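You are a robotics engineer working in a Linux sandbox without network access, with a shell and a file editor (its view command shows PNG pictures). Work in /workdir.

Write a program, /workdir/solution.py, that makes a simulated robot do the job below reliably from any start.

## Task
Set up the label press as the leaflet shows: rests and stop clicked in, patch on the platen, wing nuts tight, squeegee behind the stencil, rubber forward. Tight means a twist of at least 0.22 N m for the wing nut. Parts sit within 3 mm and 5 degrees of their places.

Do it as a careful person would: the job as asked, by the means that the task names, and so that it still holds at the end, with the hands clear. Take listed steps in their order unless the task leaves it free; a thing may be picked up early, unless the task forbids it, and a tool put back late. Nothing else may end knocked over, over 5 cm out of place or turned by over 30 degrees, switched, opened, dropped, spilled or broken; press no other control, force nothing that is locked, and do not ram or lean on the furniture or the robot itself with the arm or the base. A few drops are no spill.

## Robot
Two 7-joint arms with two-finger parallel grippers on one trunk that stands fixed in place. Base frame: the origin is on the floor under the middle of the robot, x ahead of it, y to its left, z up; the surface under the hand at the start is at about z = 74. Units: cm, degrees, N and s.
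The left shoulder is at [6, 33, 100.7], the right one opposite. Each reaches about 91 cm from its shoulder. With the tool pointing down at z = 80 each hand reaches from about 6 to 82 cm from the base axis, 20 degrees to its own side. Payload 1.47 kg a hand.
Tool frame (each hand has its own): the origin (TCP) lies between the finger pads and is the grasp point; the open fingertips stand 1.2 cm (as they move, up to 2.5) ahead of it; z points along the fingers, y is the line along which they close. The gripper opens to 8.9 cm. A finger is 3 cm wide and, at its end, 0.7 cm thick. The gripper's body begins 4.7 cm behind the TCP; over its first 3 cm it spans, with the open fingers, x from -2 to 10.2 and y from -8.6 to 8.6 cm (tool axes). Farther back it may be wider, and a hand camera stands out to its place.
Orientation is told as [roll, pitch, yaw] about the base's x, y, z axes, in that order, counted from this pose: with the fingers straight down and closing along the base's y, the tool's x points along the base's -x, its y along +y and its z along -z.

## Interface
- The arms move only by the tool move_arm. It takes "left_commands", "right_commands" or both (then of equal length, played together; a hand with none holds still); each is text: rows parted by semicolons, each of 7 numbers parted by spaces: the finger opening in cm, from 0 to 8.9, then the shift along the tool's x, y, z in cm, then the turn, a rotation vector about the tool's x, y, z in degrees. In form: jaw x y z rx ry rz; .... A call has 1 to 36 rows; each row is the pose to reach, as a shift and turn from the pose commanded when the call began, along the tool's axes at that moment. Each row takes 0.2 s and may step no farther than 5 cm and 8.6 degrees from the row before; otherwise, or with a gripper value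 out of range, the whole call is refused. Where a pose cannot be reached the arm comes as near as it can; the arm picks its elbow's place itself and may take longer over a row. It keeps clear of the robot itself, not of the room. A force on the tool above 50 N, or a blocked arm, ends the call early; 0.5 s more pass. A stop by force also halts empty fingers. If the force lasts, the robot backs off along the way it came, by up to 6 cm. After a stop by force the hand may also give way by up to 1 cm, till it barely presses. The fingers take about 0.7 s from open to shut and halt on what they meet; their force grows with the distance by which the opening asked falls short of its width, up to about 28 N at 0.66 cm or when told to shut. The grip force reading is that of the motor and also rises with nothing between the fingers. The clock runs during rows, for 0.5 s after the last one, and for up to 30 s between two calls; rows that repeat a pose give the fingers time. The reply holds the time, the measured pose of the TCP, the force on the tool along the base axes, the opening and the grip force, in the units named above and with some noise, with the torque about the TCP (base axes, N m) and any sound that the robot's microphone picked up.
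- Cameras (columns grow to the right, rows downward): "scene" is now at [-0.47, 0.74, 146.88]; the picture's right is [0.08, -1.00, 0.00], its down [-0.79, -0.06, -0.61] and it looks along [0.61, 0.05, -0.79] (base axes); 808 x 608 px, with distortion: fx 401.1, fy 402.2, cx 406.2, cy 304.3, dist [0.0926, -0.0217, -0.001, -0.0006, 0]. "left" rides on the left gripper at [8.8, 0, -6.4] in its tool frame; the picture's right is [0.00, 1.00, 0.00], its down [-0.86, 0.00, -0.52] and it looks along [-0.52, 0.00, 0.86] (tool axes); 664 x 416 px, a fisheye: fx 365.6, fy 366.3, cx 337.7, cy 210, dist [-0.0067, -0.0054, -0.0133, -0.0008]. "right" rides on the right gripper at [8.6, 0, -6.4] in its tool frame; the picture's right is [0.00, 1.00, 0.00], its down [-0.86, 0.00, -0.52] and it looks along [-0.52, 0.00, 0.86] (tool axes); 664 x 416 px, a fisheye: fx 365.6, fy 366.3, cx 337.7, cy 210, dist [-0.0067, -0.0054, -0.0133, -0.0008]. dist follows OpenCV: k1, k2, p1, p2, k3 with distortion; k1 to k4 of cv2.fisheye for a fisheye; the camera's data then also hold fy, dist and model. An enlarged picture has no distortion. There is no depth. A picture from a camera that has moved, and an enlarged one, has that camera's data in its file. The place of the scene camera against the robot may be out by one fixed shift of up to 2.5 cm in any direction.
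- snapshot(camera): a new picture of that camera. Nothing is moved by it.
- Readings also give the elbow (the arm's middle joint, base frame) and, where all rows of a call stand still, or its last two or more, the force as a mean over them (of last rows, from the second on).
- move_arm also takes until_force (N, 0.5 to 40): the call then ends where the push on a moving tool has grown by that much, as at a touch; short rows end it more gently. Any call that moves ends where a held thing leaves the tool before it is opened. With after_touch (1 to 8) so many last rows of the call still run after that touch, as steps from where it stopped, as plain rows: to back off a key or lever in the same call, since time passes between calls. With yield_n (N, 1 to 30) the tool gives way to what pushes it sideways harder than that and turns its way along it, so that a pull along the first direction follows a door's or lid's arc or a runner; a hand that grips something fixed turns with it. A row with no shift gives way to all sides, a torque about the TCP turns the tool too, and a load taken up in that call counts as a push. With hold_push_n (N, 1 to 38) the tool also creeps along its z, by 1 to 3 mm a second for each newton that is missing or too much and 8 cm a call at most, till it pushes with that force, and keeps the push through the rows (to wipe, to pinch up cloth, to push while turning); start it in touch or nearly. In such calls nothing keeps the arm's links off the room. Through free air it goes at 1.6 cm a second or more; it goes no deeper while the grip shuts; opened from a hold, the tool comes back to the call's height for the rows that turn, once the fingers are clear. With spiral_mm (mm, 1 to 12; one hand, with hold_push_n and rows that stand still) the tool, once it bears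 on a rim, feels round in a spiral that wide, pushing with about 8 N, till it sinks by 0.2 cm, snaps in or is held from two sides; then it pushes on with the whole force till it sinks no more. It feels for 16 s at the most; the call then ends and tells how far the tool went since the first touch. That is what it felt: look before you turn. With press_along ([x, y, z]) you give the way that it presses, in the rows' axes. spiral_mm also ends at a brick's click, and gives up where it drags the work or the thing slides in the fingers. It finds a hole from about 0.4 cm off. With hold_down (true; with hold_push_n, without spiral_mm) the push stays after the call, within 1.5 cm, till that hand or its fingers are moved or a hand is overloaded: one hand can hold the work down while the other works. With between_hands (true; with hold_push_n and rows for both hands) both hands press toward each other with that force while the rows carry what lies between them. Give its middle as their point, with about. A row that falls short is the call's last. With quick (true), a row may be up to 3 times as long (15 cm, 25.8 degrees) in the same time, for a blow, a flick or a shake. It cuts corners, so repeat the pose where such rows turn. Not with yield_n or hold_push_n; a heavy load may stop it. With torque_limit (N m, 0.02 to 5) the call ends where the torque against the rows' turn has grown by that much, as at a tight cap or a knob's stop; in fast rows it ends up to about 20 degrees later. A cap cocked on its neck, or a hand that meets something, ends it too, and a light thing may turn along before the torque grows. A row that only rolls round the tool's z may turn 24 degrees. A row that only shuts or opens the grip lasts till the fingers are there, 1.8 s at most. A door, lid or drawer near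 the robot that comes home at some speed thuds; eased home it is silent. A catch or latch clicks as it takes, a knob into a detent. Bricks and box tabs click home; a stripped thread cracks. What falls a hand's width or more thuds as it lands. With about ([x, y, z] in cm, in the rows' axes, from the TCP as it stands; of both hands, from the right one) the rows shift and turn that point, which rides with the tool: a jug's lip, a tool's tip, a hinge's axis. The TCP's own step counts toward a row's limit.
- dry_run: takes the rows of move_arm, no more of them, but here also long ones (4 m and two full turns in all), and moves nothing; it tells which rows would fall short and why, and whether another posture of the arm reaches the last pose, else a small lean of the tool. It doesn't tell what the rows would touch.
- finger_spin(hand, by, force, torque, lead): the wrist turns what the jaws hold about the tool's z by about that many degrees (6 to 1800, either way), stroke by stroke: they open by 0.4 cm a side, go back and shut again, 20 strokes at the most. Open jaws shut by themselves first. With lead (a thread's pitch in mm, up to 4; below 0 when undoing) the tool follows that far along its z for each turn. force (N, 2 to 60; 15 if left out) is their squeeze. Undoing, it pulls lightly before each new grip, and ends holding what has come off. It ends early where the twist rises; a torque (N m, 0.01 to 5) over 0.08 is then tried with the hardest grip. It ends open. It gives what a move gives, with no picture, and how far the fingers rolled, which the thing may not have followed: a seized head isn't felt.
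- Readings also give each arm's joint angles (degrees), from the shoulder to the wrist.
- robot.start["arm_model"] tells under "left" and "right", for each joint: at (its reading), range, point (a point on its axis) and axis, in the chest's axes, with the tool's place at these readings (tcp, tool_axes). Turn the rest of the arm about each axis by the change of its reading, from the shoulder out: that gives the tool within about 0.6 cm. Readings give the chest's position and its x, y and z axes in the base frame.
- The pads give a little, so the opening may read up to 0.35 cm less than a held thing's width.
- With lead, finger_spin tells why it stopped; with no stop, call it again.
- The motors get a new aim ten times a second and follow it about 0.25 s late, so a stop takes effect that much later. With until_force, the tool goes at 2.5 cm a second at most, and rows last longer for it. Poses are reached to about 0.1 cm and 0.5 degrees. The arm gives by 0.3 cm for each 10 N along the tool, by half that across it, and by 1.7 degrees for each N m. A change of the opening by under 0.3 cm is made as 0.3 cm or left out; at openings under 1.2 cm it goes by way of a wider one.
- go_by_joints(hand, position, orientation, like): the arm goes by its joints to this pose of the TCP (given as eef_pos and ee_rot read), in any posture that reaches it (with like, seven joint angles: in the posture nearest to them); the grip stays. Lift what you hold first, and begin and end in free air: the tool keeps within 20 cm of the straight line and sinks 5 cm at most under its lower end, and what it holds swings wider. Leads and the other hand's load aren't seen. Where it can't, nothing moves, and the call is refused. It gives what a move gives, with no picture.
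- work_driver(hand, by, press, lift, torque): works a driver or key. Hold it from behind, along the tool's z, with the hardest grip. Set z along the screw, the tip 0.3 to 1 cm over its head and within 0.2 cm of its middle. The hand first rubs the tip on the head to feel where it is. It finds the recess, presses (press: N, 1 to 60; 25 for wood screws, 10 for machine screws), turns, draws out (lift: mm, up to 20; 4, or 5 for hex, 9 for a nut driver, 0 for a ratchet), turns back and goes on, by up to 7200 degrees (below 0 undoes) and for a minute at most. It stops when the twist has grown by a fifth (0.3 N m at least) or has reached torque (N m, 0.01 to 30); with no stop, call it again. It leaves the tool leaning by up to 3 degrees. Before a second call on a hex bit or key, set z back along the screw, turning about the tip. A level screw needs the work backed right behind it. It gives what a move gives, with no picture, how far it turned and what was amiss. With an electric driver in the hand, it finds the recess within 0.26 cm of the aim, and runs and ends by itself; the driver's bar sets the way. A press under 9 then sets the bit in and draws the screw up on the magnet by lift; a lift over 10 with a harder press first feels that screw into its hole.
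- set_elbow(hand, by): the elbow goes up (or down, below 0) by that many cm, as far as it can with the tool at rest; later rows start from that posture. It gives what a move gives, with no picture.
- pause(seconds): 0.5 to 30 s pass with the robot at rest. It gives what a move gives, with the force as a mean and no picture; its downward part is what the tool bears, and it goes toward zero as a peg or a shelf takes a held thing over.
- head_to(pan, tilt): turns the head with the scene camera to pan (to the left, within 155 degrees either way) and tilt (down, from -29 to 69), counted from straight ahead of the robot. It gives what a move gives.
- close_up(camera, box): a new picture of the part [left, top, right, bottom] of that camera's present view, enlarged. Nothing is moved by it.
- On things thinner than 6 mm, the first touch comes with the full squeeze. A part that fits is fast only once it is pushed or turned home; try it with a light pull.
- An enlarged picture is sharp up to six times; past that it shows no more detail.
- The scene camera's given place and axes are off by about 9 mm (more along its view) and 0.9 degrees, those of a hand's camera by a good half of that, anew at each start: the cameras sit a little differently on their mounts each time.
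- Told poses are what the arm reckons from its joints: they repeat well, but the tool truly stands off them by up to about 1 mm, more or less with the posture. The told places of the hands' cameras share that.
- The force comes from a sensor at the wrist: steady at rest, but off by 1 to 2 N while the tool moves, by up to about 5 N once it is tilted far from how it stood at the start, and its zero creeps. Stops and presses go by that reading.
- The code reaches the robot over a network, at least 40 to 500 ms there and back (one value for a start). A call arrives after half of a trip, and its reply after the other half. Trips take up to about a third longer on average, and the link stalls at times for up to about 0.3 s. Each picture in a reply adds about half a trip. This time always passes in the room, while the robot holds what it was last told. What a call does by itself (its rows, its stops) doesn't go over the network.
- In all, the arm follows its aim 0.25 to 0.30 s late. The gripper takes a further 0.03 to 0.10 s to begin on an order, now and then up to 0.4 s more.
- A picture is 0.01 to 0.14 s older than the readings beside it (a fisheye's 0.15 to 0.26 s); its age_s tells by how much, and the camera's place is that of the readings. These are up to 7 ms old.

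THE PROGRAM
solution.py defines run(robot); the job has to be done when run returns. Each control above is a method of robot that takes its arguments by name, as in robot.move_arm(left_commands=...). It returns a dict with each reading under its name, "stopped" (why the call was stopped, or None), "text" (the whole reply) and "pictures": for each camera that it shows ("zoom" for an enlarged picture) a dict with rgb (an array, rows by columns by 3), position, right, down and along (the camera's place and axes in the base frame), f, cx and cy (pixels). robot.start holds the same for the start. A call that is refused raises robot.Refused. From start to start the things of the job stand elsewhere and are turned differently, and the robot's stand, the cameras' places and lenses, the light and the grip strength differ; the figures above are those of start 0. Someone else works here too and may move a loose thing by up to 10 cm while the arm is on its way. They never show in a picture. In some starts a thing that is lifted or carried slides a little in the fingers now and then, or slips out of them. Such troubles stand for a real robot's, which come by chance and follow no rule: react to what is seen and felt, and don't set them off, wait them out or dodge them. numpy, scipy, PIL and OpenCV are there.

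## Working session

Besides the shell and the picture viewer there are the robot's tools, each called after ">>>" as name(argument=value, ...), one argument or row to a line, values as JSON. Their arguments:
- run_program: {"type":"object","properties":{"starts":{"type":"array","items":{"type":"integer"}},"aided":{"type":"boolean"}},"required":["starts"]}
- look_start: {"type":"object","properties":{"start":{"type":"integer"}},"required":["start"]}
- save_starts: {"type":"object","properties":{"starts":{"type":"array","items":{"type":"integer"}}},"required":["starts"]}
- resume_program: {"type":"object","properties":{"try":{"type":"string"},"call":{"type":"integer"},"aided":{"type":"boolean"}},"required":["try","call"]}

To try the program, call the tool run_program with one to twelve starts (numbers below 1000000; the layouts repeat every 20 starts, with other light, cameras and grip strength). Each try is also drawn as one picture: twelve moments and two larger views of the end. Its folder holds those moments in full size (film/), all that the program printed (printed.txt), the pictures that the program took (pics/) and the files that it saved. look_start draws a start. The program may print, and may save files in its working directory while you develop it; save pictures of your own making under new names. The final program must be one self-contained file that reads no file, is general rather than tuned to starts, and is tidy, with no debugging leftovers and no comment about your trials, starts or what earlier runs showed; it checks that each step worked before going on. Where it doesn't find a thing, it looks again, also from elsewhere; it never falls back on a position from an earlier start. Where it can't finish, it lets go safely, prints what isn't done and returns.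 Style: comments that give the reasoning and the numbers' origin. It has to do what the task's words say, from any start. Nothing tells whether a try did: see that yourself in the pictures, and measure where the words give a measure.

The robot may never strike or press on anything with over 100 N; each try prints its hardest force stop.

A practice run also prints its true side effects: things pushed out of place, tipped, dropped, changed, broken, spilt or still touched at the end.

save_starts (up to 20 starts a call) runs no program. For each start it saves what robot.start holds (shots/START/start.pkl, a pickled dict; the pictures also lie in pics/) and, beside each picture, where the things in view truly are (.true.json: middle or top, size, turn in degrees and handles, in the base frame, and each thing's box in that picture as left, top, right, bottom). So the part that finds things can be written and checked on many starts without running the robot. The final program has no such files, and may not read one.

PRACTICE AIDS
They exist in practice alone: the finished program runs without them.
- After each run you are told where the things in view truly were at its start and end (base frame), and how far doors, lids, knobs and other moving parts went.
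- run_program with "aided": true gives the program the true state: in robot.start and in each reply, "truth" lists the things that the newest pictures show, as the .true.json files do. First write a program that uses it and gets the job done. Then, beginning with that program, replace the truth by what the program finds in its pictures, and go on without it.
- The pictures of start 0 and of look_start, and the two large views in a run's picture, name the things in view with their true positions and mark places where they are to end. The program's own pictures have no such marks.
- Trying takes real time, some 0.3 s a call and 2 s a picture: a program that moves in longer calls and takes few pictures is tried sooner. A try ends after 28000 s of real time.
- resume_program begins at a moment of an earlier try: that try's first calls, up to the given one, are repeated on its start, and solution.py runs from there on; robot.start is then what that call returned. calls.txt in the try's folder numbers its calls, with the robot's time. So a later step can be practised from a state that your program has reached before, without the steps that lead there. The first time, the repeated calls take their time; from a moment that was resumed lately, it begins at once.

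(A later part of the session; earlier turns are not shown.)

View /tmp/m0.png

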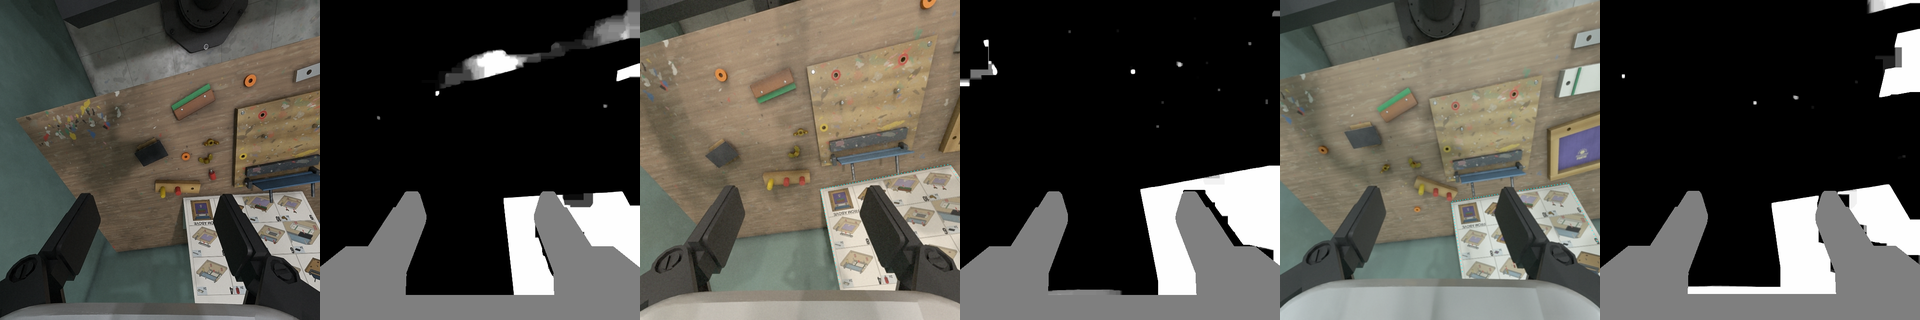

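```bash
cd /workdir; ls; ls src dev runs | head -120; wc -l src/*.py dev/*.py
```

```text
dev
pics
runs
shots
solution.py
src
start0
dev:
ba.py
ba2.py
base0.py
core1.py
dims.py
e1.py
e2.py
e3.py
e4.py
h.py
lab.py
maps.py
met.py
mont.py
prep.py
t1.py
t2.py
t3.py
t4.py
t5.py
t6.py

runs:
002_start2
003_start2
005_start2
006_start2
006_start23
007_start0
007_start10
007_start13
007_start16
007_start17
007_start6
007_start65
007_start9
008_start2
009_start17
010_start100
010_start101
010_start102
010_start103
010_start104
010_start106
010_start109
010_start110
010_start112
010_start113
010_start114
010_start116

src:
a_geometry.py
b_shapes.py
c_vision.py
d_finding.py
  117 src/a_geometry.py
   83 src/b_shapes.py
  156 src/c_vision.py
  181 src/d_finding.py
   62 dev/ba.py
   31 dev/ba2.py
   92 dev/base0.py
   88 dev/core1.py
   52 dev/dims.py
   44 dev/e1.py
   21 dev/e2.py
   24 dev/e3.py
   21 dev/e4.py
   15 dev/h.py
   20 dev/lab.py
   29 dev/maps.py
   25 dev/met.py
   11 dev/mont.py
   57 dev/prep.py
   25 dev/t1.py
   12 dev/t2.py
   14 dev/t3.py
   33 dev/t4.py
   29 dev/t5.py
   13 dev/t6.py
 1255 total
```

```bash
cd /workdir; cat src/a_geometry.py src/b_shapes.py
```

```text
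import functools
import itertools

import cv2
import numpy as np
from numpy.linalg import inv, norm
from scipy.spatial import ConvexHull
from scipy.spatial.transform import Rotation

# ---------------------------------------------------------------------------------------------
# Poses (4 x 4 matrices; cm and degrees) and shapes made of convex solids
# ---------------------------------------------------------------------------------------------


def shift(x=0.0, y=0.0, z=0.0):
    pose = np.eye(4)
    pose[:3, 3] = x, y, z
    return pose


def turn(x=0.0, y=0.0, z=0.0):
    """The pose of a rotation vector."""
    pose = np.eye(4)
    pose[:3, :3] = cv2.Rodrigues(np.radians([x, y, z]))[0]
    return pose


def turn_of(pose):
    return Rotation.from_matrix(pose[:3, :3]).as_rotvec(degrees=True)


def carry(pose, points):
    return np.asarray(points, float) @ pose[:3, :3].T + pose[:3, 3]


def nudge(six):
    """The pose of a shift (first three numbers) and a rotation vector (last three)."""
    return shift(*six[:3]) @ turn(*six[3:6])


def wrap(angle, period=360):
    return (angle + period / 2) % period - period / 2


def unit(vectors):
    return vectors / (norm(vectors, axis=-1, keepdims=True) + 1e-12)


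def box(xs, ys, zs):
    """The corners of a box; a single number stands for the span from minus it to plus it."""
    spans = [span if np.ndim(span) else (-span, span) for span in (xs, ys, zs)]
    return np.array(list(itertools.product(*spans)), float)


def circle(radius, z, x=0.0, y=0.0, count=28):
    angles = np.arange(count) * 2 * np.pi / count
    return np.c_[x + radius * np.cos(angles), y + radius * np.sin(angles), np.full(count, z)]


def rod(radius, low, high, x=0.0, y=0.0):
    return np.vstack([circle(radius, low, x, y), circle(radius, high, x, y)])


def slab(outline, ys):
    """An outline in x and z, given a thickness along y."""
    return np.array([(x, y, z) for x, z in outline for y in ys], float)


class Shape:
    """Convex solids, plus marks: closed outlines (holes, paint) on faces that look up.

    It keeps each solid's face planes, for sight lines and clearances, and points sampled
    along all edges with their direction and the normals of the two faces that meet there.
    """

    def __init__(self, solids, marks=(), step=0.25):
        self.solids, self.planes, rows = list(solids), [], []
        for index, solid in enumerate(self.solids):
            hull = ConvexHull(solid)
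            self.planes.append(np.unique(hull.equations.round(4), axis=0))
            for face, neighbours in enumerate(hull.neighbors):
                for other in neighbours[neighbours > face]:
                    one, two = hull.equations[[face, other], :3]
                    if one @ two < 0.9999:
                        ends = solid[np.intersect1d(hull.simplices[face], hull.simplices[other])]
                        rows += self._samples(*ends, one, two, one @ two < 0.8, index, step)
        for mark in marks:
            for ends in zip(mark, np.roll(mark, 1, axis=0)):
                rows += self._samples(*ends, (0, 0, 1), (0, 0, 1), True, -1, step)
        table = np.array(rows)
        self.points, self.along = table[:, 0:3], table[:, 3:6]
        self.normals = table[:, 6:9], table[:, 9:12]
        self.sharp, self.owner = table[:, 12] > 0, table[:, 13].astype(int)
        self.corners = np.vstack(self.solids)
        self.middle = (self.corners.min(0) + self.corners.max(0)) / 2
        self.radius = norm(self.corners - self.middle, axis=1).max()

    @staticmethod
    def _samples(start, end, one, two, sharp, owner, step):
        count = max(1, round(norm(end - start) / step))
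        return [(*start + (end - start) * (k + 0.5) / count, *unit(end - start), *one, *two,
                 sharp, owner) for k in range(count)]

    def hides(self, eye, points, swell):
        """Which sight lines from the eye to the points pass through a solid, grown by swell."""
        hidden = np.zeros(len(points), bool)
        for planes in self.planes:
            height = planes[:, :3] @ eye + planes[:, 3] - swell
            rate = (points - eye) @ planes[:, :3].T + 1e-9
            enter = np.where(rate < 0, -height / rate, 0).max(1)
            leave = np.where(rate > 0, -height / rate, 1).min(1)
            hidden |= np.maximum(enter, 0) < np.minimum(leave, 1)
        return hidden

    def distance(self, points):
        """A lower bound on how far the nearest of the points lies outside the shape."""
        return min((points @ planes[:, :3].T + planes[:, 3]).max(1).min() for planes in self.planes)


# ---------------------------------------------------------------------------------------------
# What things look like. All sizes were measured with the hand cameras, to about 0.3 mm.
# The press's frame lies on the table under the hinge, with x away from the robot.
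# ---------------------------------------------------------------------------------------------

BOARD_TOP = 1.8
HINGE_HEIGHT = 3.3
PLATE_TOP = 3.5
STUD_TOP = 8.5
STUDS = [(-4.0, -5.5), (-4.0, 5.5)]
PINS = [(-15.1, -6.2), (-15.1, 6.2)]
RED_SOCKETS = [(-20.8, 7.0), (-20.8, -7.0)]
YELLOW_SOCKET = (-9.6, -11.0)

PRESS = Shape(
    [box((-23.6, 2.4), 13, (0, BOARD_TOP)), box((-5.5, -2.5), 10, (BOARD_TOP, 3.0)),
     box(1.2, (8.8, 10), (BOARD_TOP, 4.3)), box(1.2, (-10, -8.8), (BOARD_TOP, 4.3))]
    + [rod(0.39, BOARD_TOP, 3.1, *pin) for pin in PINS],
    [circle(radius, BOARD_TOP, *socket) for socket in RED_SOCKETS + [YELLOW_SOCKET]
     for radius in (1.05, 0.44)], step=0.5)
PLATE = Shape([box((-5.6, 0), 8.5, (3.1, PLATE_TOP))]
              + [rod(0.38, PLATE_TOP, STUD_TOP, *stud) for stud in STUDS], step=0.3)

# The leaflet's frame lies under the middle of its lower edge; it leans back, along x.
LEAFLET = Shape([slab([(0, 0), (0.3, 0), (19.3, 26.3), (19.1, 26.5)], (-21, 21))], step=1.0)

# The loose parts stand on their z = 0 and have their long side along y, as on the press.
WING = np.array([(0.75, 1.2), (0.85, 0.28), (1.52, 0.42), (2.08, 1.22), (2.03, 2.05),
                 (1.8, 2.3), (1.3, 2.3)])
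SHAPES = {
    "rest": Shape([rod(0.9, 1.2, 3.7), rod(0.39, 0, 1.2)], step=0.12),
    "stop": Shape([np.vstack([rod(0.8, 1.2, 4.9), circle(0.55, 5.2)]), rod(0.39, 0, 1.2)],
                  step=0.15),
    "platen": Shape([box(2.8, 7.5, (0, 2.0)), box(2.8, (4.45, 4.93), (2.0, 2.2)),
                     box(2.8, (-4.93, -4.45), (2.0, 2.2))],
                    [circle(0.46, 2.0, 0, y) for y in (-6.2, 6.2)], step=0.3),
    "patch": Shape([box(2.6, 4.25, (0, 0.5))]),
    "spacer": Shape([rod(1.2, 0, 0.8)], [circle(0.45, 0.8)], step=0.1),
    "screen": Shape([box((-7.2, 6.2), 7.8, (0, 0.15)), box((6.2, 9.4), 10, (0, 1.8)),
                     box((-9.4, -7.2), 10, (0, 1.8)), box((-7.2, 6.2), (7.8, 10), (0, 1.8)),
                     box((-7.2, 6.2), (-10, -7.8), (0, 1.8))],
                    [circle(0.5, 1.8, 7.95, y) for y in (-5.5, 5.5)], step=0.5),
    "bar": Shape([box(1.2, 8, (0, 1.0))], [circle(0.48, 1.0, 0, y) for y in (-5.5, 5.5)], step=0.3),
    "nut": Shape([rod(0.9, 0, 1.2)]
                 + [carry(turn(z=angle), slab(WING, (-0.22, 0.22))) for angle in (90, -90)],
                 [circle(0.43, 1.2)], step=0.12),
    "squeegee": Shape([box((-2.1, -0.9), 4.9, (0.55, 1.1)), box((-0.9, 2.1), 5, (0, 1.6))]),
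    "holder": Shape([box(2, 7.5, (0, 2.0))], step=0.4),
    "patch rest": Shape([box(3.5, 3, (0, 1.6))], step=0.4),
}


def fingertip(gap):
    """How far the fingertips stand ahead of the TCP: they swing on links 5.5 cm long."""
    return np.sqrt(5.5 ** 2 - (gap / 2 - 0.9) ** 2) - 3.0


def finger_solids(gap):
    """The two pads (rubber on steel), each with the thicker rib on its back."""
    tip, inner = fingertip(gap), gap / 2

    def outline(half):
        corner = ((half, 4.2), (half, 0.3), (half - 0.1, 0.1), (half - 0.3, 0))
        return [(x * side, tip - z) for x, z in corner for side in (-1, 1)]

    return [solid for side in (-1, 1) for solid in (
        np.vstack([slab(outline(1.42), side * np.array([inner + 0.06])),
                   slab(outline(1.62), side * np.array([inner + 0.12, inner + 0.71]))]),
        box(0.9, (side * inner, side * (inner + 1.4)), (tip - 4.2, tip - 1.0)))]


def hand_solids(gap):
    """Fingers, their links, the gripper's body, the camera, and the wrist behind them."""
    tip, inner = fingertip(gap), gap / 2
    links = [np.vstack([box(1.5, (side * inner, side * (inner + 2.0)), (tip - 5.3, tip - 3.9)),
                        box(0.8, (side * 3, side * min(inner + 5.2, 8.8)), (-9, tip - 7.0))])
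             for side in (-1, 1)]
    body = np.vstack([box(2.3, 5, (-6, -4.7)), box(3.8, 4.6, (-16, -15))])
    camera = np.vstack([box((7.4, 11), 1.5, (-10.5, -6.4)), box((3, 4), 1, (-14, -12))])
    return finger_solids(gap) + links + [body, camera, box((-5.8, -3), 2, (-12.2, -8.4)),
                                         carry(shift(z=-27), rod(4.6, 0, 11))[::4]]
```

```bash
cd /workdir; cat src/c_vision.py src/d_finding.py
```

```text
# ---------------------------------------------------------------------------------------------
# Seeing: pictures, and fitting shapes to their edges
# ---------------------------------------------------------------------------------------------

@functools.lru_cache(maxsize=None)
def hand_shape(gap, whole=True):
    """The whole hand, or only what its own camera can see of it."""
    return Shape(hand_solids(gap)[:None if whole else 7], step=0.8)


def pad_outline(gap):
    """The pads, with only those edges that stand free against the room: their last 2.8 cm."""
    pads = Shape([pad - (0, 0, 0.1) for pad in finger_solids(gap)[::2]], step=0.15)
    pads.sharp[:] = False
    pads.normals[0][pads.points[:, 2] < fingertip(gap) - 2.8] = 0
    pads.normals[1][pads.points[:, 2] < fingertip(gap) - 2.8] = 0
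    return pads


class View:
    """An enlarged picture of a hand camera (a plain pinhole), with the hand's state."""

    def __init__(self, picture, arm):
        self.arm, self.hand, self.gap = arm, arm.pose.copy(), round(arm.gap, 1)
        self.rgb, self.focal = picture["rgb"], picture["f"]
        self.centre = np.array([picture["cx"], picture["cy"]])
        self.told = shift(*picture["position"])
        axes = np.c_[picture["right"], picture["down"], picture["along"]]
        self.told[:3, :3] = Rotation.from_matrix(axes).as_matrix()
        # In logarithms, shade changes only the first channel, the brightness; the other two
        # are red against green and green against blue.
        red, green, blue = cv2.split(np.log(cv2.GaussianBlur(np.float32(self.rgb), (0, 0), 1) + 6))
        self.tones = cv2.merge([(red + green + blue) / 3, red - green, green - blue])
        weighted = self.tones * np.float32([1, 2, 2])
        self.slopes = [cv2.Sobel(weighted, -1, *axis, scale=0.125) for axis in ((1, 0), (0, 1))]
        self.cover([])

    def cover(self, things):
        """Masks the pixels of the hand and of these things, for the search by colour."""
        self.maps, self.mask = {}, np.ones(self.rgb.shape[:2], np.float32)
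        for shape, pose in [(hand_shape(self.gap, False), self.hand), *things]:
            for solid in shape.solids:
                fill(self.mask, self.pixels(carry(pose, solid)), 0)
        self.mask = cv2.erode(self.mask, np.ones((5, 5)))

    @property
    def camera(self):
        return self.told @ self.arm.mount

    def project(self, local):
        """The pixels of points given in the camera's frame."""
        return self.centre + self.focal * local[..., :2] / np.maximum(local[..., 2:], 0.1)

    def pixels(self, points):
        return self.project(carry(inv(self.camera), points))

    def ground(self, pixels, height):
        """Where the sight lines of these pixels meet the level plane at this height."""
        camera, pixels = self.camera, np.atleast_2d(pixels)
        rays = np.c_[(pixels - self.centre) / self.focal, np.ones(len(pixels))] @ camera[:3, :3].T
        return camera[:3, 3] + rays * (height - camera[2, 3]) / np.minimum(rays[:, 2:], -1e-3)

    def holds(self, pixels, margin=4):
        return ((pixels > margin) & (pixels < np.array(self.rgb.shape[1::-1]) - margin)).all(-1)

    def clear(self, points, others, swell=0.1):
        """Which points lie in the picture, hidden neither by the hand nor by the other things."""
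        clear, eye = self.holds(self.pixels(points)), self.camera[:3, 3]
        for shape, pose in [(hand_shape(self.gap, False), self.hand), *others]:
            back = inv(pose)
            clear[clear] = ~shape.hides(carry(back, eye), carry(back, points[clear]), swell)
        return clear

    def edges(self, shape, pose, others):
        """The shape's edge samples that show: its outline, and its sharp edges that face us."""
        eye = carry(inv(pose), self.camera[:3, 3])
        sight = unit(eye - shape.points)
        one, two = [(sight * normal).sum(1) > 0 for normal in shape.normals]
        shows = (one != two) | (one & shape.sharp)
        shows[shows] = ~shape.hides(eye, shape.points[shows], -0.02)
        if others is not None:
            shows[shows] = self.clear(carry(pose, shape.points[shows]), others)
        return shows

    def contrast(self, pixels, normals):
        """How sharply the colour changes along the normals, less its change across them."""
        across, down = [sample(slope, pixels) for slope in self.slopes]
        x, y = normals[..., :1], normals[..., 1:]
        return np.maximum(norm(across * x + down * y, axis=-1)
                          - 0.7 * norm(down * x - across * y, axis=-1), 0)


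def sample(image, pixels):
    return cv2.remap(image, np.float32(pixels), None, cv2.INTER_LINEAR)


def fill(canvas, corners, value):
    cv2.fillConvexPoly(canvas, cv2.convexHull(np.int32(np.clip(corners, -4e3, 4e3) * 8)), value, 8, 3)


def edge_normals(view, shape, shows, local):
    """The pixels of the chosen edge samples, and the normals of the edges in the picture."""
    pixels = view.project(carry(local, shape.points[shows]))
    along = unit(view.project(carry(local, shape.points[shows] + 0.01 * shape.along[shows])) - pixels)
    return pixels, along[:, ::-1] * (1, -1)


def align(sights, spread, reach):
    """Finds the unknowns that lay shapes best on the edges in pictures.

    A sight is (view, shape, placing, others): placing(unknowns) gives the shape's pose in the
    camera's frame, others may hide it. The unknowns start at zero, within their spread. Every
    edge near a sample pulls at it, the nearer the more; the range of that pull shrinks from
    reach (cm) to 0.2 mm. Returns the unknowns and the share of samples that found an edge.
    """
    spread = np.asarray(spread, float)
    unknowns, share = np.zeros(len(spread)), 0.0
    for width in np.geomspace(reach, 0.02, 2 + int(np.log2(reach / 0.02))):
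        rows = [edge_rows(*sight, unknowns, spread, width) for sight in sights]
        rows = [row for row in rows if row]
        if not rows:
            break
        slopes, offsets, weights, widths = [np.concatenate(column) for column in zip(*rows)]
        step = np.zeros(len(spread))
        for _ in range(6):
            pull = weights * np.exp(-0.5 * ((offsets - (slopes @ step)[:, None]) / widths) ** 2)
            pull /= pull.sum(1, keepdims=True) + 0.1
            share = pull.sum(1).mean()
            pull /= widths ** 2
            step = np.linalg.solve(slopes.T * pull.sum(1) @ slopes + np.diag(spread ** -2.0),
                                   slopes.T @ (pull * offsets).sum(1) - unknowns / spread ** 2)
        unknowns += step
    return unknowns, share


def edge_rows(view, shape, placing, others, unknowns, spread, width):
    """For each sample: how the unknowns move it along its normal, and the edges found there."""
    local = placing(unknowns)
    shows = view.edges(shape, view.camera @ local, others)
    if shows.sum() < 5:
        return None
    points = shape.points[shows]
    pixels, normals = edge_normals(view, shape, shows, local)
    slopes = np.stack([((view.project(carry(placing(unknowns + 1e-3 * delta), points)) - pixels)
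                        * normals).sum(1) / 1e-3 for delta in np.eye(len(spread))], axis=1)
    widths = np.maximum(width * view.focal / carry(local, points)[:, 2:], 0.8)
    steps = np.linspace(-1, 1, 41) * np.maximum(3 * widths, 6)
    profile = view.contrast(pixels[:, None] + steps[..., None] * normals[:, None], normals[:, None])
    before, here, after = profile[:, :-2], profile[:, 1:-1], profile[:, 2:]
    peaks = (here > before) & (here >= after)
    vertex = 0.5 * (before - after) / np.minimum(before - 2 * here + after, -1e-6)
    offsets = steps[:, 1:-1] + peaks * vertex * (steps[:, 1:2] - steps[:, :1])
    # Wood grain stays under a contrast of about 0.03 a pixel; real edges lie well over it.
    return slopes, offsets, peaks * here ** 2 / (here ** 2 + 0.05 ** 2), widths


# ---------------------------------------------------------------------------------------------
# Finding things by their colours
# ---------------------------------------------------------------------------------------------

# Red against green and green against blue, counted from the table's own colour, which takes the
# colour cast of light and camera out; then the least brightness, counted likewise.
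TINTS = {
    "red": (0.75, 0.0, -9), "orange": (0.40, 0.55, -9), "yellow": (0.06, 0.80, -9),
    "green": (-0.85, 0.22, -9), "violet": (-0.07, -0.67, -9), "blue": (-0.50, -0.45, -9),
    "grey": (-0.18, -0.18, -9), "paper": (-0.14, -0.16, 0.15), "pine": (0.05, 0.24, -9),
    "brown": (0.18, 0.13, -9), "board": (0.01, 0.13, -9),
}

UPRIGHT = np.eye(4)


class Kind:
    """A sort of thing: its shape, its solids' tints (the first is the one to look for), and the
    ways it can rest on a level surface, each with the turn after which it looks the same."""

    def __init__(self, shape, tints, restings):
        self.shape, self.tints, self.restings = shape, tints, restings


def on_its_side(radius, middle):
    return shift(z=radius) @ turn(y=90) @ shift(z=-middle)


IN_HOLDER = shift(z=0.8)
ON_PATCH_REST = shift(z=1.6)
KINDS = {
    "rest": Kind(SHAPES["rest"], ["red", "grey"], [(IN_HOLDER, 0), (on_its_side(0.9, 2.4), 360)]),
    "stop": Kind(SHAPES["stop"], ["yellow", "grey"], [(IN_HOLDER, 0), (on_its_side(0.8, 3.2), 360)]),
    "platen": Kind(SHAPES["platen"], ["grey", "green", "green"], [(UPRIGHT, 180)]),
    "patch": Kind(SHAPES["patch"], ["grey"], [(ON_PATCH_REST, 180), (UPRIGHT, 180)]),
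    "spacer": Kind(SHAPES["spacer"], ["orange"], [(UPRIGHT, 0)]),
    "screen": Kind(SHAPES["screen"], ["violet"] + 4 * ["pine"], [(UPRIGHT, 360)]),
    "bar": Kind(SHAPES["bar"], ["grey"], [(UPRIGHT, 180)]),
    "nut": Kind(SHAPES["nut"], 3 * ["yellow"], [(UPRIGHT, 180), (on_its_side(0.9, 1.15), 360)]),
    "squeegee": Kind(SHAPES["squeegee"], ["green", "brown"], [(UPRIGHT, 360)]),
    "holder": Kind(SHAPES["holder"], ["pine"], [(UPRIGHT, 180)]),
}

# Of the press only the flat parts count here, and of the leaflet only its lowest fifth, so that
# their images keep their form as they slide over the table.
PRESS_KIND = Kind(Shape(PRESS.solids[:2] + [rod(1.05, BOARD_TOP, 1.9, *socket) for socket
                                            in RED_SOCKETS + [YELLOW_SOCKET]], step=2),
                  ["board", "grey", "red", "red", "yellow"], [(UPRIGHT, 360)])
LEAFLET_KIND = Kind(Shape([slab([(0, 0), (0.3, 0), (3.9, 5), (3.7, 5.1)], (-21, 21)),
                           slab([(3.9, 5), (3.7, 5.1), (8.2, 11), (8, 11.1)], (-21, 21))], step=2),
                    ["paper", None], [(UPRIGHT, 360)])


def likeness(view, tint):
    """For each pixel, from -1 to 1, whether it has this tint; 0 where the view is masked."""
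    if tint not in view.maps:
        tones = view.tones - view.arm.table_tones
        colour = np.float32(TINTS[tint][:2])
        part = tones[..., 1:] @ colour / (colour @ colour)
        astray = np.abs(tones[..., 1:] @ (unit(colour)[::-1] * np.float32([1, -1])))
        allowed = 0.05 + 0.2 * norm(colour) * np.clip(part, 0.7, 1.5)
        alike = np.float32(np.clip(np.minimum.reduce([
            5 * (part - 0.5), 5 * (2.1 - part), 4 * (1 - astray / allowed),
            10 * (tones[..., 0] - TINTS[tint][2])]), -1, 1))
        if tint == "paper":  # without specks, and with the leaflet's drawings filled in
            alike = cv2.morphologyEx(alike, cv2.MORPH_OPEN, np.ones((5, 5)))
            alike = cv2.morphologyEx(alike, cv2.MORPH_CLOSE, np.ones((41, 41)))
        view.maps[tint] = view.mask * alike
    return view.maps[tint]


class Chart:
    """A square of the picture, redrawn on a level plane, in which to slide a thing's image."""

    def __init__(self, view, kind, pose, span):
        self.kind, self.eye = kind, view.camera[:3, 3]
        self.centre = carry(pose, kind.shape.solids[0].mean(0))
        self.cell = kind.shape.radius / 24
        self.half, self.span = 36, int(span / self.cell)
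        steps = np.arange(-self.half - self.span, self.half + self.span + 1) * self.cell
        pixels = view.pixels(self.centre + np.stack(np.meshgrid(steps, steps, [0.0]), -1)[:, :, 0])
        self.maps = {tint: sample(likeness(view, tint), pixels) for tint in kind.tints if tint}
        self.mask = sample(view.mask, pixels)

    def weights(self, pose):
        """An image of weights for each tint: half of them ask for the right tints inside the
        thing's image, half for the absence of its main tint around it."""
        labels = np.zeros((2 * self.half + 1,) * 2, np.uint8)
        solids = [carry(pose, solid) for solid in self.kind.shape.solids]
        names = list(self.maps) + [None]
        for index in np.argsort([solid[:, 2].max() for solid in solids]):
            rays = solids[index] - self.eye
            flat = self.eye + rays * (self.centre[2] - self.eye[2]) / np.minimum(rays[:, 2:], -1)
            fill(labels, (flat - self.centre)[:, :2] / self.cell + self.half,
                 names.index(self.kind.tints[index]) + 1)
        around = (cv2.dilate(labels, np.ones((7, 7))) > 0) & (labels == 0)
        inside = [labels == index + 1 for index in range(len(self.maps))]
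        roots = np.sqrt([part.sum() + 1e-6 for part in inside])
        weights = [part / root / roots.sum() for part, root in zip(inside, roots)]
        weights[0] -= around / max(around.sum(), 1)
        return np.float32(weights) / 2

    def slide(self, pose):
        """The best agreement, from -1 to 1, and the shifted pose that has it."""
        total = sum(cv2.matchTemplate(tinted, weights, cv2.TM_CCORR)
                    for tinted, weights in zip(self.maps.values(), self.weights(pose)))
        _, score, _, place = cv2.minMaxLoc(total)
        return score, shift(*(np.array(place) - self.span) * self.cell) @ pose

    def seen(self, pose):
        """How much of the thing's image the picture shows."""
        inner = slice(self.span, self.span + 2 * self.half + 1)
        return (np.abs(self.weights(pose)) * self.mask[inner, inner]).sum()


def agreement(views, kind, pose):
    """How well a thing at this pose explains the colours, over all pictures that show it."""
    charts = [Chart(view, kind, pose, kind.shape.radius / 12) for view in views
              if norm(view.camera[:3, 3] - pose[:3, 3]) < 65]
    return (sum(chart.slide(pose)[0] for chart in charts)
            / max(sum(chart.seen(pose) for chart in charts), 0.8))


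def guesses(view, kind, pixel, level, span):
    """Poses in which a thing on this level would best match the colours near a pixel. Colour
    alone may not tell its front from its back, so the best of each facing is given."""
    for resting, period in kind.restings:
        middle = carry(resting, kind.shape.solids[0].mean(0))
        place = shift(*view.ground(pixel, level + middle[2])[0, :2], level)
        centred = shift(*-middle[:2]) @ resting
        chart = Chart(view, kind, place @ centred, span)
        fits = sorted((chart.slide(place @ turn(z=yaw) @ centred)
                       for yaw in range(0, period or 1, 15 if kind.shape.radius < 4 else 6)),
                      key=lambda fit: -fit[0])
        turned = [fit for fit in fits if (fit[1][:3, :3] * fits[0][1][:3, :3]).sum() < 0]
        yield from (pose for score, pose in fits[:1] + turned[:1]
                    if score > max(0.3, fits[0][0] - 0.15))


def blobs(view, kind, level):
    """The middles of the patches of the kind's main tint that are of a plausible size."""
    tinted = cv2.morphologyEx(np.uint8(likeness(view, kind.tints[0]) > 0), cv2.MORPH_OPEN,
                              np.ones((3, 3)))
    _, _, stats, middles = cv2.connectedComponentsWithStats(tinted)
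    size = np.sort(np.ptp(kind.shape.solids[0], axis=0))
    depths = carry(inv(view.camera), view.ground(middles, level + 1))[:, 2]
    areas = stats[:, cv2.CC_STAT_AREA] * (depths / view.focal) ** 2 / (size[1] * size[2])
    return middles[1:][((areas > 0.2) & (areas < 8) & (depths < 60))[1:]]


def settle(views, shape, pose, others, reach, free=(1, 1, 0, 0, 0, 5)):
    """Fits a pose to the edges, about the shape's middle and within the spread that free gives
    (shifts, then turns): (pose, share of its edges found)."""
    middle, free = shift(*carry(pose, shape.middle)), np.array(free, float)

    def moved(step):
        six = np.zeros(6)
        six[free > 0] = step
        return middle @ nudge(six) @ inv(middle) @ pose

    step, share = align([(view, shape, lambda step, back=inv(view.camera): back @ moved(step), others)
                         for view in views], free[free > 0], reach)
    return moved(step), share


def rank(views, kind, poses, others, count=6):
    """Of guessed poses, the best few fitted to the edges: [(score up to 1, pose)], best first."""
    distinct, results = [], []
    for score, pose in sorted(((agreement(views, kind, pose), pose) for pose in poses),
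                              key=lambda fit: -fit[0]):
        corners = carry(pose, kind.shape.corners)
        if score > 0.35 and all(np.abs(corners - other).max() > 0.4 + kind.shape.radius / 8
                                for other in distinct):
            distinct.append(corners)
            pose, share = settle(views, kind.shape, pose, others, 0.06 + kind.shape.radius / 30)
            results.append((0.7 * agreement(views, kind, pose) + 0.3 * share, pose))
            if len(results) == count:
                break
    return sorted(results, key=lambda result: -result[0])
```

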